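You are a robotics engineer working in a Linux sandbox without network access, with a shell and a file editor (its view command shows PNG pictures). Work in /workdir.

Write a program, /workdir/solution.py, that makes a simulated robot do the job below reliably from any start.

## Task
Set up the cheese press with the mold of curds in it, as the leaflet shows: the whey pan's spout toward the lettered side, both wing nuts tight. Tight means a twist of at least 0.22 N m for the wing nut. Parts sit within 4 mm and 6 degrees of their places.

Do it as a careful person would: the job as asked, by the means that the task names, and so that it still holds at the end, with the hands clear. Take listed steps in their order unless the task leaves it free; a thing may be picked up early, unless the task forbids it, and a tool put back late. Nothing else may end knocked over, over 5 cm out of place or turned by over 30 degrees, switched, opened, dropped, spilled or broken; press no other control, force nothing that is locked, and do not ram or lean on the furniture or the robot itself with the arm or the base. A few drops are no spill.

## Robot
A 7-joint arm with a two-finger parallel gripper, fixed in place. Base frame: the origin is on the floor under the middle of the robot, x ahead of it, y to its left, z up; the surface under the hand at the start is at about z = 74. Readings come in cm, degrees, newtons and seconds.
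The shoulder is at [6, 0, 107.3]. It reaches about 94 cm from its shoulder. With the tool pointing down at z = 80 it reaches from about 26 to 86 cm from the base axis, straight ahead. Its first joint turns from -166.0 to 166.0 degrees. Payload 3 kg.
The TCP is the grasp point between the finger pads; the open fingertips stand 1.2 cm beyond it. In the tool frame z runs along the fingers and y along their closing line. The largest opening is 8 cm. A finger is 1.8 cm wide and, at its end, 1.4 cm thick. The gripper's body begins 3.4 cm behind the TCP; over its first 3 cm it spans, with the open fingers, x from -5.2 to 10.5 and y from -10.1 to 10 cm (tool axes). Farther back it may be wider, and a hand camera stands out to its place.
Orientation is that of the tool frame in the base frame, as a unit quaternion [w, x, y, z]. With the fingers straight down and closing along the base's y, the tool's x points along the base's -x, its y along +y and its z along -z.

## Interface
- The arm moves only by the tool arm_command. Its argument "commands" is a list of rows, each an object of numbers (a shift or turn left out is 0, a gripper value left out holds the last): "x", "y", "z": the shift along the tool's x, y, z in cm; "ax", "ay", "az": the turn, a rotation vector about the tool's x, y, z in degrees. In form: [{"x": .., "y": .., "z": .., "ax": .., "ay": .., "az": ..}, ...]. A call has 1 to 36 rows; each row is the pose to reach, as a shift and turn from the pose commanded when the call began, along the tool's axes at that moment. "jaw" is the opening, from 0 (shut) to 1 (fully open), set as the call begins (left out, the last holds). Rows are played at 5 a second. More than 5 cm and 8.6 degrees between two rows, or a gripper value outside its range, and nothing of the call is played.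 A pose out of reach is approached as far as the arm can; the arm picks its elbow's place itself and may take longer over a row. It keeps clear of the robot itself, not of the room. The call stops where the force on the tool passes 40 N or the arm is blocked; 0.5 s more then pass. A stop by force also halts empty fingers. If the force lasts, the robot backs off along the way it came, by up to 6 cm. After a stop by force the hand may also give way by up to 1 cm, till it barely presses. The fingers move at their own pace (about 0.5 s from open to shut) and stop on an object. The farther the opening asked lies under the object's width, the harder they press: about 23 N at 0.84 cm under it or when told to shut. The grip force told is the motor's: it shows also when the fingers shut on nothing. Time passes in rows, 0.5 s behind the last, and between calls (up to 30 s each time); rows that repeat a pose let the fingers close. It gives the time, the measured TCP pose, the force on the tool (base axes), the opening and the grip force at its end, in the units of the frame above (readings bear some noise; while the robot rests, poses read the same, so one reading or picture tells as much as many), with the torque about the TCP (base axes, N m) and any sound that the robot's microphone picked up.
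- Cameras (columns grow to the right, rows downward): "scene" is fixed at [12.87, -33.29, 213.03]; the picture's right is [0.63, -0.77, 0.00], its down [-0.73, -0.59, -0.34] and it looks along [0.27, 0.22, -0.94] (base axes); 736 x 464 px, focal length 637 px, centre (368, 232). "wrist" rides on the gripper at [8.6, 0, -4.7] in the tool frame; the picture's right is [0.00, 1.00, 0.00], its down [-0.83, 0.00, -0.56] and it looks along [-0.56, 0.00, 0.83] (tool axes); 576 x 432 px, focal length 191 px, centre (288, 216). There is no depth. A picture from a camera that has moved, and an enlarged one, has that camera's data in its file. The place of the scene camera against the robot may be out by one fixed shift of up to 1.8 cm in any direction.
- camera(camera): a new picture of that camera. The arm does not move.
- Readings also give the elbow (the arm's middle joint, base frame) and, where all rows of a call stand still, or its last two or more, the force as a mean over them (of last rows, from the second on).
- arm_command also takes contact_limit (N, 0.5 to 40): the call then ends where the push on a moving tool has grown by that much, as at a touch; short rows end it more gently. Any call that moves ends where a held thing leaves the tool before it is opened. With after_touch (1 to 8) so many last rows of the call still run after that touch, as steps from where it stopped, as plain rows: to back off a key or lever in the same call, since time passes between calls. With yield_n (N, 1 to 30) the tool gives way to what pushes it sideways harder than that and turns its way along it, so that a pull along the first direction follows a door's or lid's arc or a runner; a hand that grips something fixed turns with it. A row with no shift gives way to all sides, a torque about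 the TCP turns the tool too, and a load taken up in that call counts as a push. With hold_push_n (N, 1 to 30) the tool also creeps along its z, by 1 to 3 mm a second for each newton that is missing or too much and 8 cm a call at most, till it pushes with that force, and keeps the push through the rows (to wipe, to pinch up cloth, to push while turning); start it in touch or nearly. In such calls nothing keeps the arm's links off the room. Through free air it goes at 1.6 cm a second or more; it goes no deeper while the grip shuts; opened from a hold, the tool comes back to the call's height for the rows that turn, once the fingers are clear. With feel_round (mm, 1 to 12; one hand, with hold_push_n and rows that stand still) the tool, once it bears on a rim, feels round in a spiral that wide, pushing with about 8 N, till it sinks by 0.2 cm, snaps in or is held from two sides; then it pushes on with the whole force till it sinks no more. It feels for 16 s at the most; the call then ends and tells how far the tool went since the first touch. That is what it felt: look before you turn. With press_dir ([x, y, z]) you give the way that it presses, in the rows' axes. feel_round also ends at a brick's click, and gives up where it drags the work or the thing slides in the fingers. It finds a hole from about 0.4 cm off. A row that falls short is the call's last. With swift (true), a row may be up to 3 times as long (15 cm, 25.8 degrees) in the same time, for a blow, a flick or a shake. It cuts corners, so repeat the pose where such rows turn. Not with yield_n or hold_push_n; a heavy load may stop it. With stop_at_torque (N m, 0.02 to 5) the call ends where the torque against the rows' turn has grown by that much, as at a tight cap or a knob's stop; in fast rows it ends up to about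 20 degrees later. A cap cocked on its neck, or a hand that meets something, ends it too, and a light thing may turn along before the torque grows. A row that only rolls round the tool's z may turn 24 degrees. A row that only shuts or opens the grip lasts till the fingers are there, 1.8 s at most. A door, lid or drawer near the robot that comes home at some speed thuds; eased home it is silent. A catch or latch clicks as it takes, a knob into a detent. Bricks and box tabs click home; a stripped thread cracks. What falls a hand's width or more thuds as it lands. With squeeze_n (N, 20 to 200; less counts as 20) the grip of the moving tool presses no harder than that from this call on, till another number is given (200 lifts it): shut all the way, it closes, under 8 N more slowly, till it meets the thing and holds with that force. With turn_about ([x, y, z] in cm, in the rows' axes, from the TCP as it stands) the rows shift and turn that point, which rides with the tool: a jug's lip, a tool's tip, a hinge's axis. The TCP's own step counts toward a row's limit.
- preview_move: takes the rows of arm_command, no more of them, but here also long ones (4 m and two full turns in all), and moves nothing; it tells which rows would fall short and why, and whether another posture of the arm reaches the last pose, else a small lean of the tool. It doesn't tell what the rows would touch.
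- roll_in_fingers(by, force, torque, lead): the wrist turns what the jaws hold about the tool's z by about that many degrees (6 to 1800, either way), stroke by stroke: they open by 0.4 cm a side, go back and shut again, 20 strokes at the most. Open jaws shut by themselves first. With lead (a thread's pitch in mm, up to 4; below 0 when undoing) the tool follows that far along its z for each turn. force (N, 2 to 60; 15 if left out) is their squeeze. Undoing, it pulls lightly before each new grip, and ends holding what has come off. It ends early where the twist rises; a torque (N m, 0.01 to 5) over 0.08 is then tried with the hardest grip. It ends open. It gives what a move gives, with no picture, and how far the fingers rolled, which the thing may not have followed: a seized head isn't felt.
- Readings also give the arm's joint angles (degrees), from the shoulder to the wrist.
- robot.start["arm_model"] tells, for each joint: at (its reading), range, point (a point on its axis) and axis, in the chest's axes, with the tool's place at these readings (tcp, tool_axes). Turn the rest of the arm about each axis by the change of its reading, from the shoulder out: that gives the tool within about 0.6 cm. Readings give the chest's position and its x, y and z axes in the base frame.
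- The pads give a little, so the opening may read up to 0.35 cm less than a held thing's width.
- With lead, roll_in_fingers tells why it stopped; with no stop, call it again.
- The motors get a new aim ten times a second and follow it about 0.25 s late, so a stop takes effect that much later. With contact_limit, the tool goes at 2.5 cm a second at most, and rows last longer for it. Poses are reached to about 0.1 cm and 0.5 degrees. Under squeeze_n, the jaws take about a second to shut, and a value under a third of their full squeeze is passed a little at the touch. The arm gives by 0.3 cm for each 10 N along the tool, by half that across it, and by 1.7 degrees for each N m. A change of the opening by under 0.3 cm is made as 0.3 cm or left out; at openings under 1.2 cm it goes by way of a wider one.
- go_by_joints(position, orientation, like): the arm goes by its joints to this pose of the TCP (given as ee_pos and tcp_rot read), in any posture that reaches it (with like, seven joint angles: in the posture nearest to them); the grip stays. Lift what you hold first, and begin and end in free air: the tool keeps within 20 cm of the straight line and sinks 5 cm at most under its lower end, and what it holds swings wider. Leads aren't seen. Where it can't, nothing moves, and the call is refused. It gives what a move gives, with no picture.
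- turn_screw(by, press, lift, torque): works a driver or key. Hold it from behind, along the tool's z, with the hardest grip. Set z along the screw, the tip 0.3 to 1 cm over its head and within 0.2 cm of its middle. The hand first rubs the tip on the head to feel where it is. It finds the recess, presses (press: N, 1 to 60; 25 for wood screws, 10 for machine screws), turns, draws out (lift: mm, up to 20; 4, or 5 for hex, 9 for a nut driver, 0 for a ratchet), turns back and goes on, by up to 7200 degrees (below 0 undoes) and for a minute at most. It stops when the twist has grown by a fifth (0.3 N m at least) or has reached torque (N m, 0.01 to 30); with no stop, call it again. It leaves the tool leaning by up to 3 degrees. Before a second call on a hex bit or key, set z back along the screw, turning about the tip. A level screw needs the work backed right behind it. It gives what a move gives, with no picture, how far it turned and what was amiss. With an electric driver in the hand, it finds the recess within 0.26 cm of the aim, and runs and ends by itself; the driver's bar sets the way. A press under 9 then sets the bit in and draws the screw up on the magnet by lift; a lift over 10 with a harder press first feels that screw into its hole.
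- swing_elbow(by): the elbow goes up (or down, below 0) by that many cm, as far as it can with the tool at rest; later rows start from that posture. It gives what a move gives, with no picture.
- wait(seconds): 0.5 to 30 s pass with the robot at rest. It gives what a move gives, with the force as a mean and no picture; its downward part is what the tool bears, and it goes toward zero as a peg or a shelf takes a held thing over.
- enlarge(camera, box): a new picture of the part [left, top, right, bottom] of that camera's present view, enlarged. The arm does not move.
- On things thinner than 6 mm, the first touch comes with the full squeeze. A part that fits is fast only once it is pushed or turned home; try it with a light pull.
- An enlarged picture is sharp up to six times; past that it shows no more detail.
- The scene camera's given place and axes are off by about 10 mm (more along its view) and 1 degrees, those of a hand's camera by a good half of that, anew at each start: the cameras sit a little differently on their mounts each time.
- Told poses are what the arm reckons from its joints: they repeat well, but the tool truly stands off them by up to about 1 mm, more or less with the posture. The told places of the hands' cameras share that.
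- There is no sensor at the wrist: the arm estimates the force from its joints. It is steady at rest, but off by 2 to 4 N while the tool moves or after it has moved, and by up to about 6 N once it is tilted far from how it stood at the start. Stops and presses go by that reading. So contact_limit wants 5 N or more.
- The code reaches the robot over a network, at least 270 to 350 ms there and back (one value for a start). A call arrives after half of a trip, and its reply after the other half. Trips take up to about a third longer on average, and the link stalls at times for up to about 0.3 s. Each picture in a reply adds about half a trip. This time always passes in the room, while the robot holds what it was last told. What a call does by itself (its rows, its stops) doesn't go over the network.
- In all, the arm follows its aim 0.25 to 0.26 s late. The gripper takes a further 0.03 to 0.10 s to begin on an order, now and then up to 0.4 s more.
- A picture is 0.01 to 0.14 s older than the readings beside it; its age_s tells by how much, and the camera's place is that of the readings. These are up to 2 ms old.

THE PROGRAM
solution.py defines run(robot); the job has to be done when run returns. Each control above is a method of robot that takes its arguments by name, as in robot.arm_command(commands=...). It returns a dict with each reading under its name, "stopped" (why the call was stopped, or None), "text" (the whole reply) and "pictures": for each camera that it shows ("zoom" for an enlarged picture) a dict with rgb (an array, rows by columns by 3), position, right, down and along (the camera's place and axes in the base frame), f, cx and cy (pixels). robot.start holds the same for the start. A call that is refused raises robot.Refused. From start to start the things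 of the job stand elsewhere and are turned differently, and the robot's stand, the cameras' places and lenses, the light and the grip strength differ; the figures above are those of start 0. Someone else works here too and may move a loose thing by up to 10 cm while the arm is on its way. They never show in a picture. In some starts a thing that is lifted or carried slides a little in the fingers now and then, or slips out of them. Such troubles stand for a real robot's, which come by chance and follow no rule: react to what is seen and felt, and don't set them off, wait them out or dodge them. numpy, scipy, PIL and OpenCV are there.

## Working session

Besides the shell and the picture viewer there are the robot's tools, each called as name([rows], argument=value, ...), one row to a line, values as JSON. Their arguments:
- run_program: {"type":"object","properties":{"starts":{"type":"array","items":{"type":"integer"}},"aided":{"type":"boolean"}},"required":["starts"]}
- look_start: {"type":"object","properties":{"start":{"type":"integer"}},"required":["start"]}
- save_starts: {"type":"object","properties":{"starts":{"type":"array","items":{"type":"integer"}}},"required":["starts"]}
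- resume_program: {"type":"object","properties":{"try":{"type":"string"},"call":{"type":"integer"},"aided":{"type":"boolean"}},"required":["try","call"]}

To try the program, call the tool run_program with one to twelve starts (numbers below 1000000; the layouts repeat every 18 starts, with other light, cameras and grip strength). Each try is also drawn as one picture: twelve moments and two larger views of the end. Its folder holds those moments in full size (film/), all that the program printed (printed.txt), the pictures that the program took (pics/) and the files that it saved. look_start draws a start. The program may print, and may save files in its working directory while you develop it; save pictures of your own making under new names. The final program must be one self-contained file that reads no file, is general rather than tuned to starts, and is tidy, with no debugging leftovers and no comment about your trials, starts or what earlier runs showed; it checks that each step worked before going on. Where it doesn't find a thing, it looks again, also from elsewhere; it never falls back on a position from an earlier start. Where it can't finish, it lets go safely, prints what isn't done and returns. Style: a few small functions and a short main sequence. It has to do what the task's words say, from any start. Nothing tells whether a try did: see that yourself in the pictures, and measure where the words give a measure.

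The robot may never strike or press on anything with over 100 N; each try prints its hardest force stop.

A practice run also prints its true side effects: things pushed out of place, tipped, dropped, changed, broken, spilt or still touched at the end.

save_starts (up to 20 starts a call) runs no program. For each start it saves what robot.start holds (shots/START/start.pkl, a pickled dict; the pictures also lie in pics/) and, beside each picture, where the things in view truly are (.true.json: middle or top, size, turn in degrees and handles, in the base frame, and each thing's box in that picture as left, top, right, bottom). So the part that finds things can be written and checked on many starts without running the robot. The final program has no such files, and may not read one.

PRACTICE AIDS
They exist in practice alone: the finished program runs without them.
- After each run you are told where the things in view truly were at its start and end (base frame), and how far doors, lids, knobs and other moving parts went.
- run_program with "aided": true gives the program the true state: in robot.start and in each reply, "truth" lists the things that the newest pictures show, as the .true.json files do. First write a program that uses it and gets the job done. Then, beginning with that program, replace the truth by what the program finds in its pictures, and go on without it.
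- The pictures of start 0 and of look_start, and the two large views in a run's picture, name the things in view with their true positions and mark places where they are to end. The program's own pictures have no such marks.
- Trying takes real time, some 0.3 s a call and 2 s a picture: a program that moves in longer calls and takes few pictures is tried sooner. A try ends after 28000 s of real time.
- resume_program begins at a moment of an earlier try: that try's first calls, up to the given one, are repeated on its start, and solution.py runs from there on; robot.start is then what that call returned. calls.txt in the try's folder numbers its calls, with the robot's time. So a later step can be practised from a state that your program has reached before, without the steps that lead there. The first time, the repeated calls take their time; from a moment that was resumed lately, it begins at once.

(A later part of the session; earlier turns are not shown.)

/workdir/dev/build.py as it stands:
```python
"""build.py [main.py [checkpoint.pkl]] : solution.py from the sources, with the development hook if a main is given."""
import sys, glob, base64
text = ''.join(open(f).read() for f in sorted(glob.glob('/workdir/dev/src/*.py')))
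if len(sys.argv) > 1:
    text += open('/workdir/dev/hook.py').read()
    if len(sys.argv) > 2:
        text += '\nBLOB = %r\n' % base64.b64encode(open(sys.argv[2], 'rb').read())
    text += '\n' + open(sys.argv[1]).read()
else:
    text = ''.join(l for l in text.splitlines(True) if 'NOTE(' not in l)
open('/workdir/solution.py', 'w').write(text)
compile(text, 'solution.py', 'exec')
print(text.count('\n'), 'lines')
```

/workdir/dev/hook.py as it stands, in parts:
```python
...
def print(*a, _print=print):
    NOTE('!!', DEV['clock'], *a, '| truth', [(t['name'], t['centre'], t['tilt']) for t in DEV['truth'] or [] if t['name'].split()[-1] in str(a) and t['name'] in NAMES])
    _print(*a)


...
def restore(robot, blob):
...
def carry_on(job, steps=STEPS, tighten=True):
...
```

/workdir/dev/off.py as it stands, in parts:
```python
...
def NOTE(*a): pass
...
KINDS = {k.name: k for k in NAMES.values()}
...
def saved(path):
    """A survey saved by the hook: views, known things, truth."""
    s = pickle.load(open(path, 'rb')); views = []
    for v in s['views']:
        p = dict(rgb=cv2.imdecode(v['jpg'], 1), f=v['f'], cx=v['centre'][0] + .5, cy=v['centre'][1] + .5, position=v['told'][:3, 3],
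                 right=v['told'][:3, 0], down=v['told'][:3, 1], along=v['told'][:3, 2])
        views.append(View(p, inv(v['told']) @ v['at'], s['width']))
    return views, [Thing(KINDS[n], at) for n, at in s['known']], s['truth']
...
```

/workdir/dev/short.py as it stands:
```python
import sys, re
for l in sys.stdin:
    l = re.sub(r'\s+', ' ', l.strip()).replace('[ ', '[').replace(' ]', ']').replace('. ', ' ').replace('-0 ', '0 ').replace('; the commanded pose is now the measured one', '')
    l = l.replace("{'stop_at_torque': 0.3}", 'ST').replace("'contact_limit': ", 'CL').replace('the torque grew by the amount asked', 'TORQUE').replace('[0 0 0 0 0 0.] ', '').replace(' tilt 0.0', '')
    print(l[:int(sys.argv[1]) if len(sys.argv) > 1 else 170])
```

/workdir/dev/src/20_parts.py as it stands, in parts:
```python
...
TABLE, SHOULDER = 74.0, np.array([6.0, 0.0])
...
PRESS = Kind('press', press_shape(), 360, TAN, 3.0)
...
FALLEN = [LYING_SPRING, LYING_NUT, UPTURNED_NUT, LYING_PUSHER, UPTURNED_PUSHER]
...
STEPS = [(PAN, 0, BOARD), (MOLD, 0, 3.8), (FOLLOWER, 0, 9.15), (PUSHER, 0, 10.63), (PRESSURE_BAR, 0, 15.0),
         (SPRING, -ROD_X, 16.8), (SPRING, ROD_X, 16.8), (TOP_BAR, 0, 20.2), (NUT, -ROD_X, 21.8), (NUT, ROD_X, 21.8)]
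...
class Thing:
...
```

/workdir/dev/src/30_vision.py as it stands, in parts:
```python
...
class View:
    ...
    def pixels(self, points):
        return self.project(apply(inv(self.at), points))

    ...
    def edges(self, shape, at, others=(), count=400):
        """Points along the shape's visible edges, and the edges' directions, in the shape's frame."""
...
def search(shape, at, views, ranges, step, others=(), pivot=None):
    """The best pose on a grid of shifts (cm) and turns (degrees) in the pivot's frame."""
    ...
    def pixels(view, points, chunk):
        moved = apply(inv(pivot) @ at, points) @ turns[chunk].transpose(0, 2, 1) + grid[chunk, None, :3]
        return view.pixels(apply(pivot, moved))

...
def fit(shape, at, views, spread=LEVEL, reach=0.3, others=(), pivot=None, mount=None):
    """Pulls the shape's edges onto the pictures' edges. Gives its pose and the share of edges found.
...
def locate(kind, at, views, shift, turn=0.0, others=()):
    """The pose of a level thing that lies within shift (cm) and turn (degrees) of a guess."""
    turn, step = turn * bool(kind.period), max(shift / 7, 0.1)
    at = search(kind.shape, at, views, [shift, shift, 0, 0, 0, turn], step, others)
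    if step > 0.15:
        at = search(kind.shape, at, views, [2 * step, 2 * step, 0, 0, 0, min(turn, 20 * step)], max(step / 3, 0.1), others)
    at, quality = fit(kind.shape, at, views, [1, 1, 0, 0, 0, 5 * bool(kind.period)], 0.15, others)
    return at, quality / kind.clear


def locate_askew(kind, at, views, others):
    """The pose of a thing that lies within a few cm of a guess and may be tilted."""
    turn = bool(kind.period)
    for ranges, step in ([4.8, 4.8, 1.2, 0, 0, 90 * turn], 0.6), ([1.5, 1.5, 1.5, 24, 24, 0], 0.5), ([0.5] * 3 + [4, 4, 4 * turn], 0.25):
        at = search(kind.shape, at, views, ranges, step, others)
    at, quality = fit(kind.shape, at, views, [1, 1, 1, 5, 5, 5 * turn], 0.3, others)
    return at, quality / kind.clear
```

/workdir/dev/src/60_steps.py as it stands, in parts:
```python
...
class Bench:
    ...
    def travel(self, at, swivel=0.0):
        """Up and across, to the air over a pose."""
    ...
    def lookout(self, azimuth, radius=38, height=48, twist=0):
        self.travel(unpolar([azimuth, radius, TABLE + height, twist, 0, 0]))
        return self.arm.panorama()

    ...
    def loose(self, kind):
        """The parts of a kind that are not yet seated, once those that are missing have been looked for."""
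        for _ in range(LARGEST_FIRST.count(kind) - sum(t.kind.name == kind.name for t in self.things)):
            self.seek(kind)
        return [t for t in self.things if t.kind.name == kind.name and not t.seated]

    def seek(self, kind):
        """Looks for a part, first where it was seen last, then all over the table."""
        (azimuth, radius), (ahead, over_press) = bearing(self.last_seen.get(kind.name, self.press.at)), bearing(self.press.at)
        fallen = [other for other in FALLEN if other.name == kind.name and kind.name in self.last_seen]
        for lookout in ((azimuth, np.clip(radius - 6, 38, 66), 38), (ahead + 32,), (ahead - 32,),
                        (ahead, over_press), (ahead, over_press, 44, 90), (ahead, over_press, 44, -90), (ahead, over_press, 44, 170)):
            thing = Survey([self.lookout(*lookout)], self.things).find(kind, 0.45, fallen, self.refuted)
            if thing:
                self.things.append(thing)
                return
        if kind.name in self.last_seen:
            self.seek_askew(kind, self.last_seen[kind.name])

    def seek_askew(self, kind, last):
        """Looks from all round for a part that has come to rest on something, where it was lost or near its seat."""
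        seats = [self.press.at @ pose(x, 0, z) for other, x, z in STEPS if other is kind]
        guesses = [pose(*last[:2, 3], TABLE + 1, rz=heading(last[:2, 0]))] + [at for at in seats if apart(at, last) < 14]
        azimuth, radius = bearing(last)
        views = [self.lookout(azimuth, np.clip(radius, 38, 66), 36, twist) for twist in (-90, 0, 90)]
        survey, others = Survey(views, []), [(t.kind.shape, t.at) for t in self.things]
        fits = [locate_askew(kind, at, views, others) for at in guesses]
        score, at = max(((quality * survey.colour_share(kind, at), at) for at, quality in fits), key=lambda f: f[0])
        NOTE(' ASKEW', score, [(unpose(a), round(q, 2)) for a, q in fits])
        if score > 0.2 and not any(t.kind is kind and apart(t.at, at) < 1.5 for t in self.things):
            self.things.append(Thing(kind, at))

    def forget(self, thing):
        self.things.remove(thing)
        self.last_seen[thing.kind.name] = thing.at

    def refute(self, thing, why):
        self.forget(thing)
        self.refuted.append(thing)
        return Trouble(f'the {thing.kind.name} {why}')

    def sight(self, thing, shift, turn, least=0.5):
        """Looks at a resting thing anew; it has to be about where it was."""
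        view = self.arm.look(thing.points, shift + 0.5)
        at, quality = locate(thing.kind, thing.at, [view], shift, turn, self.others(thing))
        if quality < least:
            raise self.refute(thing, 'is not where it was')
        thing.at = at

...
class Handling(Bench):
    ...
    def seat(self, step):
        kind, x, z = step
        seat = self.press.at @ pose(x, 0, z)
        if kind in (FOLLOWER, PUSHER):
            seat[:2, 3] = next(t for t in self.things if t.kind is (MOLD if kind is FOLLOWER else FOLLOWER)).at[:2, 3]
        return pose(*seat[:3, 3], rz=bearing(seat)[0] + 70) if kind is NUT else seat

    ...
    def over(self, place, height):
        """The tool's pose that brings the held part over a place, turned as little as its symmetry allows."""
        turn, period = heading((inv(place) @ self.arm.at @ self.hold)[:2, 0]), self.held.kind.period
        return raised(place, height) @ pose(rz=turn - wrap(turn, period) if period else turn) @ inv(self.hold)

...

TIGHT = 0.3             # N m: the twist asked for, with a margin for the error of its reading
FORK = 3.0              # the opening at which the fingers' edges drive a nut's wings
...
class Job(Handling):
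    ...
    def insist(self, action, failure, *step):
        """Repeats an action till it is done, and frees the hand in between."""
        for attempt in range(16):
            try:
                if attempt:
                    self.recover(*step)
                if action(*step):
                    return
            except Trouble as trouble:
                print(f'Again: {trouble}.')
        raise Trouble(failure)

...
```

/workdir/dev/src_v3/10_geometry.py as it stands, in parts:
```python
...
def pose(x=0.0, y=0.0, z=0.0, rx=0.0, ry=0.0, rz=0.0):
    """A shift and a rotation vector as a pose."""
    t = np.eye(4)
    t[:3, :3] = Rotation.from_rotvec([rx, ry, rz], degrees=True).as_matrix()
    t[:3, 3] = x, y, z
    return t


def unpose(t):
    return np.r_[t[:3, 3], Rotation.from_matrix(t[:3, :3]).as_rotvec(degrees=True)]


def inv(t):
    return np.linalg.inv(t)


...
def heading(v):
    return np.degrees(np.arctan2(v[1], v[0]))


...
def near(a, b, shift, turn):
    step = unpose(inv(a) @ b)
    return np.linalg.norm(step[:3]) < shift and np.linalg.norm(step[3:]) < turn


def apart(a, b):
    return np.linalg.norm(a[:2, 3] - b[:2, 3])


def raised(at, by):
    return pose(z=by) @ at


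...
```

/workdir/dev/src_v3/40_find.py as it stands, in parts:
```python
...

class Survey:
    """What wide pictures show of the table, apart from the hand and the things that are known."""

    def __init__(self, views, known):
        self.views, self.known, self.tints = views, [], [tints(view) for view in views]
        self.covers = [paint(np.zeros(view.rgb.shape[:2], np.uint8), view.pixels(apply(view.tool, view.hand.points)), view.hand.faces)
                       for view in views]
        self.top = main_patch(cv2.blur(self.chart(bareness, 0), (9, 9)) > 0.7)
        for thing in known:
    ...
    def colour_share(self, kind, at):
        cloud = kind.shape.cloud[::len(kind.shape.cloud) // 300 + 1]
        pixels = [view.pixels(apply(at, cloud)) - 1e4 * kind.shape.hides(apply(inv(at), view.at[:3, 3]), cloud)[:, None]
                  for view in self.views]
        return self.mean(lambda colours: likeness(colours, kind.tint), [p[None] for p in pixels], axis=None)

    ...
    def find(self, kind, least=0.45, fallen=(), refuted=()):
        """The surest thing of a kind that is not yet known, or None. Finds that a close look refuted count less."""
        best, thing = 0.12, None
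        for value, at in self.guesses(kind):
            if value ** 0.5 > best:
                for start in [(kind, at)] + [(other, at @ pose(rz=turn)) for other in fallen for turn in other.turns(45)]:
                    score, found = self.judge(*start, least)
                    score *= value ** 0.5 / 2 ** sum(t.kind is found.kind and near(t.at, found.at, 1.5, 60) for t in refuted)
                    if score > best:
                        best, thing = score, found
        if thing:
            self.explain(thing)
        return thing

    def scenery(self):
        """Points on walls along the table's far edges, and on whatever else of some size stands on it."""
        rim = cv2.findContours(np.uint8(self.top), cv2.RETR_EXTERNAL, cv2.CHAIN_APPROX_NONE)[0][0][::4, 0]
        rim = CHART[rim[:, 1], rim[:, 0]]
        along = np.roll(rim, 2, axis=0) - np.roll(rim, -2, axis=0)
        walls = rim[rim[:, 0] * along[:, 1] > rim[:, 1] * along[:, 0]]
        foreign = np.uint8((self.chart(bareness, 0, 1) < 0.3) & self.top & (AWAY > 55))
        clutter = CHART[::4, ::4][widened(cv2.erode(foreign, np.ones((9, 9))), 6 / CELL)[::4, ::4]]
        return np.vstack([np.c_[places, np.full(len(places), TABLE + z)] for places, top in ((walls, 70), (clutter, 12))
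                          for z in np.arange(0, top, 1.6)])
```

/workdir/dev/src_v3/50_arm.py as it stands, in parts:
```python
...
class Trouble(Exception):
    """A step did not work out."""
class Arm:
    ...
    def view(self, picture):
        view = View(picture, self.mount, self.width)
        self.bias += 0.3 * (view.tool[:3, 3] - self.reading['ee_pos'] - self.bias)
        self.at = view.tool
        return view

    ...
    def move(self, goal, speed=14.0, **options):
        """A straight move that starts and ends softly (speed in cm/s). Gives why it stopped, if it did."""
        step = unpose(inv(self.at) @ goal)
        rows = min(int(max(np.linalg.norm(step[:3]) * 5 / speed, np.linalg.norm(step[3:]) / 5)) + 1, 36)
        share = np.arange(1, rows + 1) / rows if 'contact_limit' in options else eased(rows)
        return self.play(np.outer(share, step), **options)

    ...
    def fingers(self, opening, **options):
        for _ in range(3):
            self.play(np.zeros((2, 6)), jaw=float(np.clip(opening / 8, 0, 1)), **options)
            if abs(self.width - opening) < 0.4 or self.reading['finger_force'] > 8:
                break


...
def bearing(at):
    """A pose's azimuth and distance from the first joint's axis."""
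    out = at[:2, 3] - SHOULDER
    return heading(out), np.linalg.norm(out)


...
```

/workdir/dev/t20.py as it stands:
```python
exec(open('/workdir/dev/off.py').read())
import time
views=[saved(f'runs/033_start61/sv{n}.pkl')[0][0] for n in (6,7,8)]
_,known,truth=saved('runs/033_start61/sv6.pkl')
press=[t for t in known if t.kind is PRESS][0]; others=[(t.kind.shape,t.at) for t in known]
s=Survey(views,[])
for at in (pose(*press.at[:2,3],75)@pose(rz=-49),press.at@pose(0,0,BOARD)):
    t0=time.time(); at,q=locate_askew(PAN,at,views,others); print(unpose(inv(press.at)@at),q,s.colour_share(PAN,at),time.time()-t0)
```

```bash
cd /workdir; python3 - <<'E'
def sub(f, a, b):
    p='dev/src/'+f; s=open(p).read(); assert s.count(a)==1,(f,a,s.count(a)); open(p,'w').write(s.replace(a,b))
sub('30_vision.py','''    return at, quality / kind.clear


def locate_askew''','''    return at, quality / kind.clear


def locate_askew''')
sub('30_vision.py','''0.3, others)
    return at, quality / kind.clear
''','''0.3, others)
    shown, whole = (sum(len(view.edges(kind.shape, at, covers)[0]) for view in views) for covers in (others, ()))
    return at, quality / kind.clear * shown / max(whole, 1)
''')
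E
python3 dev/t20.py
cat > dev/main12.py <<'E'
def main(robot):
    """Drops parts askew: DROPS = {name: [(target, dx, dy, height)]}."""
    job = restore(robot, BLOB)
    drops = dict(DROPS)
    inner = Job.carry
    def carry(self, plan):
        left = drops.get(self.held.kind.name)
        if not left:
            return inner(self, plan)
        target, dx, dy, z, rz = left.pop(0)
        base = next(t for t in self.things if t.kind.name == target).at
        goal = self.over(pose(*base[:2, 3], TABLE, rz=heading(base[:2, 0])) @ pose(dx, dy, z, rz=rz), 0)
        self.travel(goal, 0)
        self.arm.move(goal, 8)
        self.arm.fingers(7.9)
        NOTE('!! DROP', self.held.kind.name)
        self.arm.robot.wait(seconds=2)
        thing, self.held = self.held, None
        thing.at = self.arm.at @ self.hold
        self.forget(thing)
        raise Trouble('dropped')
    Job.carry = carry
    carry_on(job, STEPS[FIRST:LAST], False)
E
cat > dev/main13.py <<'E'
DROPS = {'whey pan': [('press', 1.5, -2.0, 10, 8)], 'mold': [('press', 0.5, -2.2, 12, 0)], 'follower disc': [('press', -1.0, 2.6, 17, 0)],
         'pusher block': [('press', 0.0, -1.6, 18, 0)], 'pressure bar': [('top bar', 3, 0, 8, 25)]}
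FIRST, LAST = 0, 5
E
cat dev/main12.py >> dev/main13.py; python3 dev/build.py dev/main13.py runs/033_start65/cp_find_parts0.pkl
```

```text
[ -4.14  -3.41  -1.54 -20.4  -20.15 -88.34] 0.03831405323934337 0.5195753 3.9163613319396973
[-0.01  0.14  3.81  2.94 -3.02 90.17] 0.718854992730277 0.8520972 16.16829228401184
1652 lines
```

resume_program(try="033_start65", call=53, aided=true)

```text
start 65: the program ran to its end; ended at 2583 s after 1749 calls; force stops 0; side effects: none; picture: runs/034_start65/film.png
truly, at the start (base frame, cm): cheese press middle [45.1, 50.7, 85.5], turned -144.0 degrees; whey pan middle [18.3, 58.5, 75.0], turned -101.0 degrees; cheese mold middle [52.6, 31.4, 78.1], turned -147.0 degrees; follower disc middle [60.8, 9.2, 75.6], turned -36.0 degrees; pusher block middle [8.9, 71.7, 76.2], turned 66.0 degrees; pressure bar middle [21.3, 78.8, 74.9], turned -48.0 degrees; press spring middle [66.6, 23.9, 75.7], turned 178.0 degrees; press spring middle [63.1, 42.4, 75.7], turned 119.0 degrees; top bar middle [34.5, 75.4, 74.8], turned -49.0 degrees; wing nut middle [33.5, 64.7, 75.2], turned 8.0 degrees; wing nut middle [68.4, 46.5, 75.2], turned 140.0 degrees
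truly, at the end (base frame, cm): cheese press middle [45.1, 50.7, 85.5], turned -144.0 degrees; whey pan middle [43.9, 52.2, 78.4], turned -144.0 degrees; cheese mold middle [45.0, 50.9, 81.9], turned -148.0 degrees; follower disc middle [45.0, 50.9, 84.8], turned -33.0 degrees; pusher block middle [8.9, 71.7, 76.2], turned 66.0 degrees; pressure bar middle [21.3, 78.8, 74.9], turned -48.0 degrees; press spring middle [66.6, 23.9, 75.7], turned 178.0 degrees; press spring middle [63.1, 42.4, 75.7], turned 119.0 degrees; top bar middle [34.5, 75.4, 74.8], turned -49.0 degrees; wing nut middle [33.5, 64.7, 75.2], turned 8.0 degrees; wing nut middle [68.4, 46.5, 75.2], turned 140.0 degrees
Again: dropped.
Again: dropped.
Again: dropped.
Again: the follower disc is not where it was.
Again: the follower disc is not where it was.
Again: the follower disc is not where it was.
Again: the follower disc is not where it was.
Again: the follower disc is not where it was.
Again: the follower disc is not where it was.
Again: the follower disc is not where it was.
Again: the follower disc is not where it was.
Again: the follower disc is not where it was.
Again: the follower disc is not where it was.
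Again: the follower disc is not where it was.
Again: the follower disc is not where it was.
Again: the follower disc is not where it was.
Again: the follower disc is not where it was.
Again: the follower disc is not where it was.
Not done: the follower disc is not in its place.
```

```bash
cd /workdir; ls runs | tail -2; grep -E "^!!|ASKEW|FIND|^seat|^spout|^> (reach|park)|follower disc q" runs/034_start65/log.txt | grep -v "NONE" | python3 dev/short.py 230 | head -60
```

```text
033_start71
034_start65
> reach whey pan g24 seat cost 1.3 sw 0
spout [0.98 0 0.01 0.]
!! DROP whey pan
!! 119.5 Again: dropped | truth []
ASKEW 0.62 [(array([42.39, 51.96, 77.91, 4.03, 3.69, -137.37]), 0.49), (array([42.45, 51.94, 78.2 , 0.14, -0.62, -136.62]), 0.73)]
> reach whey pan g24 seat cost 1.7 sw -25
spout [0.79 0.03 0.14 0.16]
seat whey pan 0.07
> reach mold g0 seat cost 0.0 sw 0
!! DROP mold
!! 376.9 Again: dropped | truth []
ASKEW 0.38 [(array([44.75, 50.7 , 77.84, -0.05, -0.07, -134.42]), 0.91), (array([44.75, 50.7 , 77.84, -0.04, -0.08, -144.34]), 0.92)]
> reach mold g0 seat cost 0.0 sw 0
seat mold 0.05
> reach follower disc g0 seat cost 0.0 sw 0
fit p169 follower disc q 0.91 at [60.8 9.35 74.] moved [-0.03 0.01 0 0 0 -0.] err [0 0.15 0.] 0.0 true tilt 0
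fit p170 follower disc q 0.9 at [60.84 9.33 74.] moved [-0.02 0.04 0 0 0 -0.] err [0.04 0.13 0.] 0.0 true tilt 0
fit p171 follower disc q 0.6 at [60.82 9.37 77.01] tilt 0.14 moved [-0.01 0.04 -0.01 -0.13 0.05 0.02] err [0.02 0.17 0.01] 0.0 true tilt 0
fit p171 follower disc q 0.6 at [60.82 9.37 77.01] tilt 0.14 moved [-0.01 0.04 -0.01 -0.13 0.05 0.15] err [0.02 0.17 0.01] -0.0 true tilt 0
!! DROP follower disc
!! 591.7 Again: dropped | truth []
fit p235 follower disc q 0.0 at [49.49 58.88 71.89] tilt 39.6 moved [0 0 0 0 0 -0.] err [4.49 7.98 -11.31] 0.0 true tilt 0
fit p235 follower disc q 0.54 at [45.01 51.01 84.79] tilt 3.87 moved [-0.03 0.06 0.19 -1.59 5.04 0.] err [0.01 0.11 1.59] 0.0 true tilt 0
ASKEW 0.39 [(array([49.49, 58.88, 71.89, -45.91, 26.52, -142.27]), 0.0), (array([45.01, 51.01, 84.79, 2.86, 4.25, -144.26]), 0.48)]
> reach follower disc g0 seat cost 0.0 sw 0
fit p242 follower disc q 0.5 at [44.98 50.99 84.79] tilt 3.87 moved [0.03 -0.02 0 0 0 -0.] err [-0.02 0.09 1.59] 0.0 true tilt 0
fit p243 follower disc q 0.55 at [45 51 84.79] tilt 3.87 moved [-0.02 0.02 0 0 0 0.] err [0 0.1 1.59] 0.0 true tilt 0
!! 722.0 Again: the follower disc is not where it was | truth [('follower disc', [45.0, 50.9, 84.8], 0)]
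fit p307 follower disc q 0.23 at [42.69 55.29 73.91] tilt 36.38 moved [0.08 -0.06 -0.27 -6.42 -4.39 -0.] err [-2.31 4.39 -9.29] -0.0 true tilt 0
fit p307 follower disc q 0.58 at [44.99 51.03 84.82] tilt 3.82 moved [-0.02 0.04 0.22 1.27 3.75 -0.] err [-0.01 0.13 1.62] -0.0 true tilt 0
ASKEW 0.43 [(array([42.69, 55.29, 73.91, -21.25, -37.7 , -112.15]), 0.01), (array([44.99, 51.03, 84.82, 4.43, 2.44, -144.35]), 0.53)]
> reach follower disc g2 seat cost 0.3 sw 0
fit p314 follower disc q 0.52 at [44.99 50.97 84.81] tilt 3.82 moved [-0.03 0.02 0 0 0 -0.] err [-0.01 0.07 1.61] -0.0 true tilt 0
fit p315 follower disc q 0.46 at [44.99 50.99 84.81] tilt 3.82 moved [-0.02 -0.01 0 0 0 -0.] err [-0.01 0.09 1.61] -0.0 true tilt 0
!! 854.8 Again: the follower disc is not where it was | truth [('follower disc', [45.0, 50.9, 84.8], 0)]
fit p379 follower disc q 0.03 at [42.35 55.6 72.8] tilt 50.16 moved [-0.06 -0.24 -0.21 1.5 -12.7 0.] err [-2.65 4.7 -10.4] 0.0 true tilt 0
fit p379 follower disc q 0.59 at [44.99 51.03 84.83] tilt 3.76 moved [-0.02 0.04 0.24 2.68 3.69 -0.] err [-0.01 0.13 1.63] 0.0 true tilt 0
ASKEW 0.43 [(array([42.35, 55.6 , 72.8 , -21.32, -55.54, -108.57]), 0.0), (array([44.99, 51.03, 84.83, 4.93, 0.64, -144.35]), 0.54)]
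> reach follower disc g1 seat cost 0.3 sw 0
fit p386 follower disc q 0.65 at [45 50.97 84.83] tilt 3.76 moved [-0.03 0.02 0 0 0 -0.] err [0 0.07 1.63] 0.0 true tilt 0
fit p387 follower disc q 0.41 at [45.02 50.95 84.83] tilt 3.76 moved [0.02 0.02 0 0 0 0.] err [0.02 0.05 1.63] 0.0 true tilt 0
!! 988.9 Again: the follower disc is not where it was | truth [('follower disc', [45.0, 50.9, 84.8], 0)]
fit p451 follower disc q 0.21 at [42.03 55.01 74.73] tilt 36.51 moved [-0.21 -0.05 -0.46 -4.36 0.15 0.] err [-2.97 4.11 -8.47] -0.0 true tilt 0
fit p451 follower disc q 0.56 at [44.98 51.03 84.78] tilt 3.96 moved [-0.03 0.04 0.19 2.56 3.93 0.] err [-0.02 0.13 1.58] 0.0 true tilt 0
ASKEW 0.41 [(array([42.03, 55.01, 74.73, -6.6 , -40.95, -96.62]), 0.01), (array([44.98, 51.03, 84.78, 5.17, 0.88, -144.34]), 0.52)]
> reach follower disc g0 seat cost 1.0 sw 0
fit p458 follower disc q 0.67 at [44.98 50.95 84.78] tilt 3.96 moved [0 0.01 0 0 0 -0.] err [-0.02 0.05 1.58] -0.0 true tilt 0
fit p459 follower disc q 0.49 at [45.09 50.93 84.79] tilt 3.96 moved [0 0.01 0 0 0 -0.] err [0.09 0.03 1.59] -0.0 true tilt 0
!! 1119.3 Again: the follower disc is not where it was | truth [('follower disc', [45.0, 50.9, 84.8], 0)]
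fit p523 follower disc q 0.22 at [41.89 55.21 72.62] tilt 42.67 moved [-1.04 -0.83 -1.47 -8.42 -10.3 0.] err [-3.11 4.31 -10.58] 0.0 true tilt 0
fit p523 follower disc q 0.54 at [44.99 51.03 84.79] tilt 4.48 moved [-0.03 0.04 0.19 1.15 4.4 0.] err [-0.01 0.13 1.59] -0.0 true tilt 0
ASKEW 0.39 [(array([41.89, 55.21, 72.62, -18.33, -45.32, -98.72]), 0.01), (array([44.99, 51.03, 84.79, 5.19, 2.85, -144.33]), 0.49)]
> reach follower disc g2 seat cost 1.3 sw 0
fit p530 follower disc q 0.44 at [44.98 50.95 84.78] tilt 4.48 moved [-0.01 0.02 0 0 0 -0.] err [-0.02 0.05 1.58] -0.0 true tilt 0
fit p531 follower disc q 0.48 at [44.96 50.93 84.78] tilt 4.48 moved [0.03 -0.01 0 0 0 -0.] err [-0.04 0.03 1.58] -0.0 true tilt 0
!! 1254.6 Again: the follower disc is not where it was | truth [('follower disc', [45.0, 50.9, 84.8], 0)]
fit p595 follower disc q 0.17 at [42 54.89 73.9] tilt 28.35 moved [0.93 1.44 0.72 -6.33 9.69 0.] err [-3 3.99 -9.3] -0.0 true tilt 0
fit p595 follower disc q 0.53 at [44.99 51.03 84.8] tilt 4.6 moved [-0.03 0.04 0.2 0.74 4.42 -0.] err [-0.01 0.13 1.6] 0.0 true tilt 0
ASKEW 0.38 [(array([42 , 54.89, 73.9 , -4.45, -33.19, -110.87]), 0.01), (array([44.99, 51.03, 84.8 , 5.06, 3.38, -144.33]), 0.48)]
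> reach follower disc g1 seat cost 1.3 sw 0
```

```bash
cd /workdir; python3 - <<'E'
def sub(f, a, b):
    p='dev/src/'+f; s=open(p).read(); assert s.count(a)==1,(f,a,s.count(a)); open(p,'w').write(s.replace(a,b))
s=open('dev/src/30_vision.py').read()
s=s[:s.index('def locate_askew')]+'''def locate_askew(kind, at, views, others):
    """The same for a thing within some cm that may be tilted. Edges that others hide count as missing."""
    turn = bool(kind.period)
    level, quality = locate(kind, at, views, 4.8, 90, others)
    at = search(kind.shape, level, views, [1.5, 1.5, 0.5, 24, 24, 0], 0.5, others)
    at = search(kind.shape, at, views, [0.5, 0.5, 0.5, 4, 4, 4 * turn], 0.25, others)
    tilted, better = fit(kind.shape, at, views, [1, 1, 1, 5, 5, 5 * turn], 0.3, others)
    at, quality = max((level, quality), (tilted, better / kind.clear), key=lambda f: f[1])
    shown, whole = (sum(len(view.edges(kind.shape, at, covers)[0]) for view in views) for covers in (others, ()))
    return at, quality * shown / max(whole, 1)
'''
open('dev/src/30_vision.py','w').write(s)
s=open('dev/src/60_steps.py').read()
a,b=s.index('    def seek_askew'),s.index('    def forget')
s=s[:a]+'''    def seek_askew(self, kind, last):
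        """Looks from all round for a part that has come to rest on something, where it was lost or near its seat."""
        azimuth, radius = bearing(last)
        views = [self.lookout(azimuth, np.clip(radius, 38, 66), 36, twist) for twist in (-90, 0, 90)]
        survey, others = Survey(views, []), [(t.kind.shape, t.at) for t in self.things]
        places = [self.press.at @ pose(x, 0, z) for other, x, z in STEPS if other is kind]
        places = [pose(*last[:2, 3], TABLE, rz=heading(last[:2, 0]))] + [at for at in places if apart(at, last) < 14]
        best, thing = 0.2, None
        for place, up in itertools.product(places, (0, 1.1, 2.2)):
            at, quality = locate_askew(kind, raised(place, up), views, others)
            found = Thing(kind, at)
            score = quality * survey.colour_share(kind, at) / 2 ** repeats(found, self.refuted)
            NOTE(' ASKEW', score, quality, at[:3, 3], 'tilt', np.degrees(np.arccos(min(at[2, 2], 1))))
            if score > best and not any(t.kind is kind and apart(t.at, at) < 1.5 for t in self.things):
                best, thing = score, found
        return thing

'''+s[b:]
open('dev/src/60_steps.py','w').write(s)
sub('60_steps.py','''            if thing:
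                self.things.append(thing)
                return
        if kind.name in self.last_seen:
            self.seek_askew(kind, self.last_seen[kind.name])
''','''            if thing:
                return thing
        return self.seek_askew(kind, self.last_seen[kind.name]) if kind.name in self.last_seen else None
''')
sub('60_steps.py','''            self.seek(kind)
        return [t''','''            self.things += filter(None, [self.seek(kind)])
        return [t''')
sub('40_find.py',"2 ** sum(t.kind is found.kind and near(t.at, found.at, 1.5, 60) for t in refuted)","2 ** repeats(found, refuted)")
sub('40_find.py','''class Survey:''','''def repeats(found, things):
    return sum(t.kind is found.kind and near(t.at, found.at, 1.5, 60 if t.kind.period else 999) for t in things)


class Survey:''')
E
grep -B3 ASKEW runs/034_start65/log.txt | grep SURVEY | head -4
cat > dev/t20.py <<'E'
exec(open('/workdir/dev/off.py').read())
import time
def test(run,n,kind):
    views=saved(f'runs/{run}/sv{n}.pkl')[0]; _,known,truth=saved(f'runs/{run}/sv{n-1}.pkl')
    press=[t for t in known if t.kind is PRESS][0]; others=[(t.kind.shape,t.at) for t in known]
    s=Survey(views,[]); z=[z for k,x,z in STEPS if k is kind][0]
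    for up in 0,1.1,2.2:
        t0=time.time(); at,q=locate_askew(kind,press.at@pose(0,0,z+up),views,others); print(kind.name,unpose(inv(press.at)@at),round(q,2),round(float(s.colour_share(kind,at)),2),round(time.time()-t0))
for n,k in zip(sys.argv[2::2],sys.argv[3::2]): test(sys.argv[1],int(n),KINDS[k])
E
python3 dev/t20.py 034_start65 8 'whey pan' 16 mold 24 'follower disc'
```

```text
 SURVEY 8
 SURVEY 16
 SURVEY 24
 SURVEY 32
whey pan [ 1.51 -2.17  4.2   0.53 -0.01  7.66] 0.73 0.85 8
whey pan [ 1.51 -2.17  4.2   0.51 -0.03  7.67] 0.72 0.85 8
whey pan [ 1.51 -2.17  4.2   0.51 -0.04  7.67] 0.73 0.85 8
mold [ 0.38  0.14  3.84  0.04 -0.05 -0.  ] 0.91 0.42 2
mold [ 0.38  0.14  3.84  0.05 -0.05  0.  ] 0.91 0.42 2
mold [ 0.42  0.11  4.61  0.44  0.1  -0.  ] 0.42 0.44 3
follower disc [-0.09  0.02  9.15  0.    0.   -0.  ] 0.61 0.82 2
follower disc [-0.03  0.06 10.8  -0.85  4.    0.04] 0.47 0.82 2
follower disc [-0.03  0.08 10.79 -2.32  3.25 -0.07] 0.48 0.82 2
```

```bash
cd /workdir; cat > dev/main13.py <<'E'
DROPS = {'follower disc': [('press', -1.0, 3.6, 15, 0), ('press', 3, 10.5, 8, 0)],
         'pusher block': [('press', 0.0, -1.6, 18, 0)], 'pressure bar': [('top bar', 3, 0, 8, 25)]}
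FIRST, LAST = 2, 5
E
cat dev/main12.py >> dev/main13.py; python3 dev/build.py dev/main13.py runs/033_start65/cp_put2.pkl
```

```text
1660 lines
```

resume_program(try="033_start65", call=133, aided=true)

```text
start 65: the program ran to its end; ended at 1917 s after 1113 calls; force stops 0; side effects: none; picture: runs/035_start65/film.png
truly, at the start (base frame, cm): cheese press middle [45.1, 50.7, 85.5], turned -144.0 degrees; whey pan middle [18.3, 58.5, 75.0], turned -101.0 degrees; cheese mold middle [52.6, 31.4, 78.1], turned -147.0 degrees; follower disc middle [60.8, 9.2, 75.6], turned -36.0 degrees; pusher block middle [8.9, 71.7, 76.2], turned 66.0 degrees; pressure bar middle [21.3, 78.8, 74.9], turned -48.0 degrees; press spring middle [66.6, 23.9, 75.7], turned 178.0 degrees; press spring middle [63.1, 42.4, 75.7], turned 119.0 degrees; top bar middle [34.5, 75.4, 74.8], turned -49.0 degrees; wing nut middle [33.5, 64.7, 75.2], turned 8.0 degrees; wing nut middle [68.4, 46.5, 75.2], turned 140.0 degrees
truly, at the end (base frame, cm): cheese press middle [45.1, 50.7, 85.5], turned -144.0 degrees; whey pan middle [44.1, 52.2, 78.4], turned -144.0 degrees; cheese mold middle [45.0, 50.9, 81.9], turned -171.0 degrees; follower disc middle [48.1, 48.4, 87.6], turned -36.0 degrees; pusher block middle [8.9, 71.7, 76.2], turned 66.0 degrees; pressure bar middle [21.3, 78.8, 74.9], turned -48.0 degrees; press spring middle [66.6, 23.9, 75.7], turned 178.0 degrees; press spring middle [62.9, 9.4, 75.7], turned 89.0 degrees; top bar middle [34.5, 75.4, 74.8], turned -49.0 degrees; wing nut middle [18.1, 54.2, 75.2], turned 0.0 degrees; wing nut middle [50.0, 22.3, 75.2], turned 135.0 degrees
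Again: dropped.
Again: the follower disc cannot be reached.
Again: the follower disc is not to be seen.
Again: the follower disc is not to be seen.
Again: the follower disc is not to be seen.
Again: the follower disc is not to be seen.
Again: the follower disc is not to be seen.
Again: the follower disc is not to be seen.
Again: the follower disc is not to be seen.
Again: the follower disc is not to be seen.
Again: the follower disc is not to be seen.
Again: the follower disc is not to be seen.
Again: the follower disc is not to be seen.
Not done: the follower disc is not in its place.
```

```bash
cd /workdir; grep -E "^!!|ASKEW|FIND|^seat|^spout|^> (reach|park)" runs/035_start65/log.txt | grep -v "NONE" | python3 dev/short.py 170 | head -30; python3 - <<'E'
import sys; sys.argv=['']
exec(open('/workdir/dev/off.py').read())
views=saved('runs/035_start65/sv8.pkl')[0]
ims=[]
for v in views:
    c=v.pixels(np.array([47,49,87.])); ims.append(cv2.getRectSubPix(np.ascontiguousarray(v.rgb[...,::-1]),(400,400),(float(c[0]),float(c[1]))))
cv2.imwrite('dev/a.png',np.hstack(ims))
E
```

```text
> reach follower disc g0 seat cost 0.0 sw 0
!! DROP follower disc
!! 291.7 Again: dropped | truth []
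FIND follower disc [53.85 60.77] 0 err 13.64 TRUE [([48.1, 48.4, 87.6], 0)] 0
> reach wing nut g0 seat cost 6.0 sw 0
> park
> reach spring g0 seat cost 6.0 sw 0
> park
> reach wing nut g0 seat cost 6.0 sw 0
> park
!! 482.3 Again: the follower disc cannot be reached | truth [('follower disc', [48.1, 48.4, 87.6], 0)]
ASKEW 0.0 0.16 [54.46 65.87 75.02] tilt 37.21
ASKEW 0.0 0.15 [54.47 65.63 75.29] tilt 37.56
ASKEW 0.05 0.09 [51.87 60 76.2]
ASKEW 0.07 0.15 [44.99 51.5 83.73] tilt 8.88
ASKEW 0.06 0.15 [44.69 51.67 83.29] tilt 14.73
ASKEW 0.11 0.23 [44.93 50.87 85.35]
!! 596.3 Again: the follower disc is not to be seen | truth [('follower disc', [48.1, 48.4, 87.6], 0)]
ASKEW 0.0 0.17 [54.31 65.97 75.12] tilt 37.38
ASKEW 0.0 0.15 [54.47 65.69 75.29] tilt 37.15
ASKEW 0.08 0.12 [50.31 58.73 76.12] tilt 37.29
ASKEW 0.06 0.14 [44.5 51.53 83.29] tilt 14.68
ASKEW 0.06 0.12 [44.84 51.44 84.16] tilt 7.09
ASKEW 0.17 0.35 [44.95 51.09 84.81] tilt 4.42
!! 726.4 Again: the follower disc is not to be seen | truth [('follower disc', [48.1, 48.4, 87.6], 0)]
ASKEW 0.0 0.15 [54.53 65.64 75.08] tilt 37.99
ASKEW 0.0 0.15 [54.47 65.86 74.87] tilt 38.1
ASKEW 0.05 0.08 [51.87 59.99 76.2]
ASKEW 0.08 0.19 [44.98 51.52 83.75] tilt 9.45
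ASKEW 0.1 0.2 [44.96 51.1 84.87] tilt 8.19
```

View /workdir/dev/a.png

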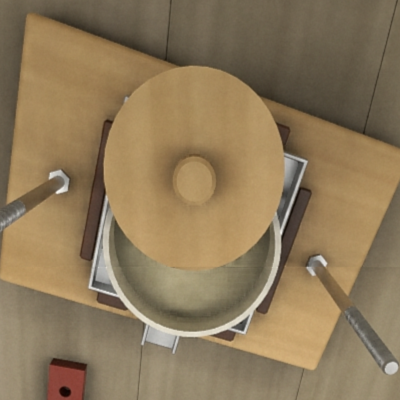

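```bash
cd /workdir; python3 - <<'E'
def sub(f, a, b):
    p='dev/src/'+f; s=open(p).read(); assert s.count(a)==1,(f,a,s.count(a)); open(p,'w').write(s.replace(a,b))
s=open('dev/src/60_steps.py').read()
a,b=s.index('    def seek(self'),s.index('    def sight(self')
s=s[:a]+'''    def seek(self, kind):
        """Looks for a part where it was seen last, then all over the table, then for one that lies on something."""
        last = self.last_seen.get(kind.name, self.press.at)
        (azimuth, radius), (ahead, over_press) = bearing(last), bearing(self.press.at)
        fallen = [other for other in FALLEN if other.name == kind.name and kind.name in self.last_seen]
        for lookout in ((azimuth, np.clip(radius - 6, 38, 66), 38), (ahead + 32,), (ahead - 32,), (ahead, over_press),
                        *[(ahead, over_press, 44, twist) for twist in (90, -90, 170)]):
            if thing := Survey([self.lookout(*lookout)], self.things).find(kind, 0.45, fallen, self.refuted):
                return thing
        seats = [(self.press.at @ pose(x, 0, z), kind.entry) for other, x, z in STEPS if other is kind]
        for place, top in seats + [(pose(*last[:2, 3], TABLE, rz=heading(last[:2, 0])), 2.2)]:
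            if thing := self.seek_askew(kind, place, top):
                return thing

    def seek_askew(self, kind, place, top):
        """Looks from three sides for a part that rests up to some height over a place, perhaps tilted."""
        azimuth, radius = bearing(place)
        views = [self.lookout(azimuth, np.clip(radius, 38, 66), 36, twist) for twist in (-90, 0, 90)]
        survey, others, best, thing = Survey(views, []), [(t.kind.shape, t.at) for t in self.things], 0.25, None
        for up in 0, top / 2, top:
            at, quality = locate_askew(kind, raised(place, up), views, others)
            score = quality * survey.colour_share(kind, at) / 2 ** repeats(Thing(kind, at), self.refuted)
            NOTE(' ASKEW', score, quality, at[:3, 3], 'tilt', np.degrees(np.arccos(min(at[2, 2], 1))))
            if score > best and not repeats(Thing(kind, at), self.things):
                best, thing = score, Thing(kind, at)
        return thing

    def forget(self, thing):
        self.things.remove(thing)
        self.last_seen[thing.kind.name] = thing.at

    def refute(self, thing, why):
        self.things.remove(thing)
        self.refuted.append(thing)
        self.last_seen.setdefault(thing.kind.name, thing.at)
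        return Trouble(f'the {thing.kind.name} {why}')

'''+s[b:]
open('dev/src/60_steps.py','w').write(s)
E
python3 dev/build.py dev/main13.py runs/033_start65/cp_put2.pkl
```

```text
1660 lines
```

resume_program(try="033_start65", call=133, aided=true)

```text
start 65: the program ran to its end; ended at 2680 s after 1804 calls; force stops 0; side effects: none; picture: runs/036_start65/film.png
truly, at the start (base frame, cm): cheese press middle [45.1, 50.7, 85.5], turned -144.0 degrees; whey pan middle [18.3, 58.5, 75.0], turned -101.0 degrees; cheese mold middle [52.6, 31.4, 78.1], turned -147.0 degrees; follower disc middle [60.8, 9.2, 75.6], turned -36.0 degrees; pusher block middle [8.9, 71.7, 76.2], turned 66.0 degrees; pressure bar middle [21.3, 78.8, 74.9], turned -48.0 degrees; press spring middle [66.6, 23.9, 75.7], turned 178.0 degrees; press spring middle [63.1, 42.4, 75.7], turned 119.0 degrees; top bar middle [34.5, 75.4, 74.8], turned -49.0 degrees; wing nut middle [33.5, 64.7, 75.2], turned 8.0 degrees; wing nut middle [68.4, 46.5, 75.2], turned 140.0 degrees
truly, at the end (base frame, cm): cheese press middle [45.1, 50.7, 85.5], turned -144.0 degrees; whey pan middle [44.1, 52.2, 78.4], turned -144.0 degrees; cheese mold middle [45.0, 50.9, 81.9], turned -171.0 degrees; follower disc middle [47.9, 48.6, 87.6], turned -35.0 degrees; pusher block middle [8.9, 71.7, 76.2], turned 66.0 degrees; pressure bar middle [21.3, 78.8, 74.9], turned -48.0 degrees; press spring middle [66.6, 23.9, 75.7], turned 178.0 degrees; press spring middle [63.1, 42.4, 75.7], turned 119.0 degrees; top bar middle [34.5, 75.4, 74.8], turned -49.0 degrees; wing nut middle [33.5, 64.7, 75.2], turned 8.0 degrees; wing nut middle [68.4, 46.5, 75.2], turned 140.0 degrees
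Again: dropped.
Again: the follower disc is not to be seen.
Again: the follower disc is not to be seen.
Again: the follower disc is not to be seen.
Again: the follower disc is not to be seen.
Again: the follower disc is not to be seen.
Again: the follower disc is not to be seen.
Again: the follower disc is not to be seen.
Again: the follower disc is not to be seen.
Again: the follower disc is not to be seen.
Again: the follower disc is not to be seen.
Again: the follower disc is not to be seen.
Again: the follower disc is not to be seen.
Again: the follower disc is not to be seen.
Again: the follower disc is not to be seen.
Again: the follower disc is not to be seen.
Not done: the follower disc is not in its place.
```

```bash
cd /workdir; grep -E "^!!|ASKEW|FIND|^seat|^spout|^> (reach|park)" runs/036_start65/log.txt | grep -v "NONE" | python3 dev/short.py 150 | head -70
```

```text
> reach follower disc g0 seat cost 0.0 sw 0
!! DROP follower disc
!! 291.4 Again: dropped | truth []
ASKEW 0.16 0.32 [44.93 51.09 84.74] tilt 3.02
ASKEW 0.15 0.3 [44.94 51.08 84.79] tilt 3.51
ASKEW 0.19 0.36 [44.98 51.07 84.95] tilt 6.01
ASKEW 0.01 0.01 [50.33 58.83 74.47] tilt 31.82
ASKEW 0.02 0.04 [48.19 57.88 75.44] tilt 30.89
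ASKEW 0.01 0.02 [44.37 47.5 76.2]
!! 445.4 Again: the follower disc is not to be seen | truth [('follower disc', [47.9, 48.6, 87.6], 0)]
ASKEW 0.1 0.21 [44.83 51.51 83.73] tilt 10.26
ASKEW 0.17 0.34 [44.97 51.08 84.89] tilt 5.25
ASKEW 0.19 0.35 [44.98 51.07 84.94] tilt 6.18
ASKEW 0.01 0.02 [50.44 58.95 74.05] tilt 32.81
ASKEW 0.01 0.02 [50.18 54.33 75.1]
ASKEW 0.01 0.02 [44.4 47.52 76.2]
!! 605.2 Again: the follower disc is not to be seen | truth [('follower disc', [47.9, 48.6, 87.6], 0)]
ASKEW 0.08 0.18 [44.82 51.5 83.73] tilt 10.06
ASKEW 0.13 0.25 [44.98 51.08 84.93] tilt 7.31
ASKEW 0.1 0.19 [45.04 51.06 85.08] tilt 13.05
ASKEW 0.01 0.02 [50.92 59.01 73.74] tilt 37.92
ASKEW 0.02 0.03 [48.26 58.06 75.34] tilt 31.15
ASKEW 0.0 0.01 [43.34 49.42 75.17] tilt 33.62
!! 765.1 Again: the follower disc is not to be seen | truth [('follower disc', [47.9, 48.6, 87.6], 0)]
ASKEW 0.11 0.26 [44.2 51.44 83.91] tilt 20.37
ASKEW 0.2 0.37 [44.97 51.07 84.94] tilt 5.92
ASKEW 0.2 0.38 [44.98 51.07 84.95] tilt 6.01
ASKEW 0.01 0.01 [50.88 58.41 73.88] tilt 37.64
ASKEW 0.01 0.02 [49.68 55.05 75.04] tilt 19.39
ASKEW 0.01 0.02 [44.37 47.54 76.2]
!! 924.6 Again: the follower disc is not to be seen | truth [('follower disc', [47.9, 48.6, 87.6], 0)]
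ASKEW 0.14 0.28 [44.96 51.06 84.9] tilt 4.77
ASKEW 0.18 0.34 [44.97 51.05 84.94] tilt 5.75
ASKEW 0.18 0.34 [44.98 51.05 84.97] tilt 6.32
ASKEW 0.0 0.0 [50.12 57.11 74.]
ASKEW 0.02 0.03 [48.51 57.86 74.72] tilt 25.66
ASKEW 0.01 0.02 [44.4 47.5 76.2]
!! 1081.6 Again: the follower disc is not to be seen | truth [('follower disc', [47.9, 48.6, 87.6], 0)]
ASKEW 0.09 0.2 [44.82 51.5 83.79] tilt 10.34
ASKEW 0.16 0.32 [44.93 51.09 84.78] tilt 3.46
ASKEW 0.13 0.25 [44.99 51.07 84.98] tilt 7.68
ASKEW 0.02 0.02 [50.55 58.9 74.54] tilt 32.78
ASKEW 0.01 0.02 [49.44 54.49 75.72] tilt 10.47
ASKEW 0.01 0.02 [44.37 47.56 76.2]
!! 1241.7 Again: the follower disc is not to be seen | truth [('follower disc', [47.9, 48.6, 87.6], 0)]
ASKEW 0.09 0.19 [44.89 51.47 83.84] tilt 8.83
ASKEW 0.17 0.31 [44.98 51.08 84.95] tilt 6.78
ASKEW 0.17 0.32 [44.98 51.08 84.96] tilt 6.8
ASKEW 0.01 0.02 [50.58 58.33 74.67] tilt 32.9
ASKEW 0.01 0.03 [48.19 57.87 75.41] tilt 30.93
ASKEW 0.03 0.05 [44.85 48.29 76.77] tilt 20.55
!! 1400.0 Again: the follower disc is not to be seen | truth [('follower disc', [47.9, 48.6, 87.6], 0)]
ASKEW 0.12 0.27 [44.25 51.4 83.99] tilt 18.45
ASKEW 0.16 0.31 [44.94 51.07 84.8] tilt 3.37
ASKEW 0.16 0.31 [44.94 51.08 84.8] tilt 3.37
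ASKEW 0.06 0.09 [50.6 58.45 74.15] tilt 36.2
ASKEW 0.02 0.03 [48.7 57.94 74.74] tilt 39.82
ASKEW 0.02 0.03 [44.62 48.03 76.21] tilt 19.33
!! 1563.0 Again: the follower disc is not to be seen | truth [('follower disc', [47.9, 48.6, 87.6], 0)]
ASKEW 0.07 0.17 [44.61 51.53 83.46] tilt 12.94
ASKEW 0.19 0.36 [44.97 51.08 84.95] tilt 6.43
ASKEW 0.18 0.35 [44.97 51.08 84.96] tilt 6.86
ASKEW 0.01 0.01 [50.94 58.51 73.6] tilt 37.46
ASKEW 0.02 0.02 [49.49 54.49 75.38] tilt 8.92
ASKEW 0.01 0.02 [45.49 47.33 75.21] tilt 18.94
!! 1723.3 Again: the follower disc is not to be seen | truth [('follower disc', [47.9, 48.6, 87.6], 0)]
ASKEW 0.07 0.15 [44.63 51.56 83.44] tilt 13.75
ASKEW 0.16 0.31 [44.94 51.08 84.75] tilt 3.38
ASKEW 0.09 0.18 [45.04 51.06 85.06] tilt 12.39
ASKEW 0.02 0.02 [50.31 59.1 74.8] tilt 34.7
```

```bash
cd /workdir; python3 - <<'E'
s=open('dev/src/30_vision.py').read()
s=s[:s.index('def locate_askew')]+'''def tilt(kind, at, views, others):
    """The same for a thing that may be tilted, from its best level pose."""
    turn = bool(kind.period)
    at = search(kind.shape, at, views, [1.5, 1.5, 0.5, 24, 24, 0], 0.5, others)
    at = search(kind.shape, at, views, [0.5, 0.5, 0.5, 4, 4, 4 * turn], 0.25, others)
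    at, quality = fit(kind.shape, at, views, [1, 1, 1, 5, 5, 5 * turn], 0.3, others)
    return at, quality / kind.clear
'''
open('dev/src/30_vision.py','w').write(s)
s=open('dev/src/40_find.py').read()
s=s.replace('''    def scenery(self):''','''    def find_askew(self, kind, place, top, things, refuted):
        """The surest thing of a kind that rests on other things, up to some height over a place, or None."""
        others = [(t.kind.shape, t.at) for t in things]

        def rated(at, quality):
            shown, whole = (sum(len(view.edges(kind.shape, at, covers)[0]) for view in self.views) for covers in (others, ()))
            score = quality * self.colour_share(kind, at) * shown / max(whole, 1) / 2 ** repeats(Thing(kind, at), refuted)
            return score * (not repeats(Thing(kind, at), things)), at

        starts = itertools.product((0, -3.4, 3.4), (0, -3.4, 3.4), (0, top / 2, top))
        found = [rated(*locate(kind, place @ pose(*start), self.views, 1.8, 90, others)) for start in starts]
        found += [rated(*tilt(kind, at, self.views, others)) for _, at in sorted(found, key=lambda f: -f[0])[:4]]
        score, at = max(found, key=lambda f: f[0])
        NOTE(' ASKEW', score, at[:3, 3], 'tilt', np.degrees(np.arccos(min(at[2, 2], 1))))
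        return Thing(kind, at) if score > 0.25 else None

    def scenery(self):''')
open('dev/src/40_find.py','w').write(s)
s=open('dev/src/60_steps.py').read()
a,b=s.index('            if thing := self.seek_askew'),s.index('    def forget')
s=s[:a]+'''            azimuth, radius = bearing(place)
            views = [self.lookout(azimuth, np.clip(radius, 38, 66), 36, twist) for twist in (-90, 0, 90)]
            if thing := Survey(views, []).find_askew(kind, place, top, self.things, self.refuted):
                return thing

'''+s[b:]
open('dev/src/60_steps.py','w').write(s)
E
cat > dev/t20.py <<'E'
exec(open('/workdir/dev/off.py').read())
import time
NOTE=print
def test(run,n,kind):
    views=saved(f'runs/{run}/sv{n}.pkl')[0]; _,known,truth=saved(f'runs/{run}/sv{n-1}.pkl')
    press=[t for t in known if t.kind is PRESS][0]
    z=[z for k,x,z in STEPS if k is kind][0]; t0=time.time()
    Survey(views,[]).find_askew(kind,press.at@pose(0,0,z),kind.entry,known,[]); print(kind.name,round(time.time()-t0))
for r,n,k in zip(sys.argv[1::3],sys.argv[2::3],sys.argv[3::3]): test(r,int(n),KINDS[k])
E
python3 dev/t20.py 034_start65 8 'whey pan' 034_start65 16 mold 034_start65 24 'follower disc' 036_start65 8 'follower disc' 034_start65 24 'pusher block' 034_start65 16 'follower disc'  034_start65 8 mold
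```

```text
 ASKEW 0.6416331 [42.45 51.93 78.28] tilt 8.537736462515939e-07
whey pan 86
 ASKEW 0.38352183 [44.74 50.7  77.84] tilt 0.07189124381545826
mold 17
 ASKEW 0.5004524 [45.02 51.09 83.15] tilt 0.0
follower disc 15
 ASKEW 0.802867 [47.88 48.72 85.92] tilt 0.11861564383169833
follower disc 14
 ASKEW 0.013558113 [45.62 48.85 86.53] tilt 0.0
pusher block 11
 ASKEW 0.005197564 [46.5  50.82 85.95] tilt 0.0
follower disc 17
 ASKEW 0.0042440835 [42.22 50.76 78.54] tilt 10.147583413991384
mold 17
```

```bash
cd /workdir; python3 - <<'E'
def sub(f, a, b):
    p='dev/src/'+f; s=open(p).read(); assert s.count(a)==1,(f,a,s.count(a)); open(p,'w').write(s.replace(a,b))
sub('60_steps.py',"for attempt in range(16):","for attempt in range(ATTEMPTS):")
sub('60_steps.py',"TIGHT = 0.3  ","ATTEMPTS = 16           # at each step\nTIGHT = 0.3  ")
E
cat > dev/main13.py <<'E'
DROPS = {'follower disc': [('press', -1.0, 3.6, 15, 0), ('press', 3, 10.5, 8, 0)],
         'pusher block': [('press', 0.0, -1.6, 18, 0)], 'pressure bar': [('top bar', 3, 0, 8, 25)]}
FIRST, LAST = 2, 5
ATTEMPTS = 6
E
cat dev/main12.py >> dev/main13.py; python3 dev/build.py dev/main13.py runs/033_start65/cp_put2.pkl
```

```text
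1664 lines
```

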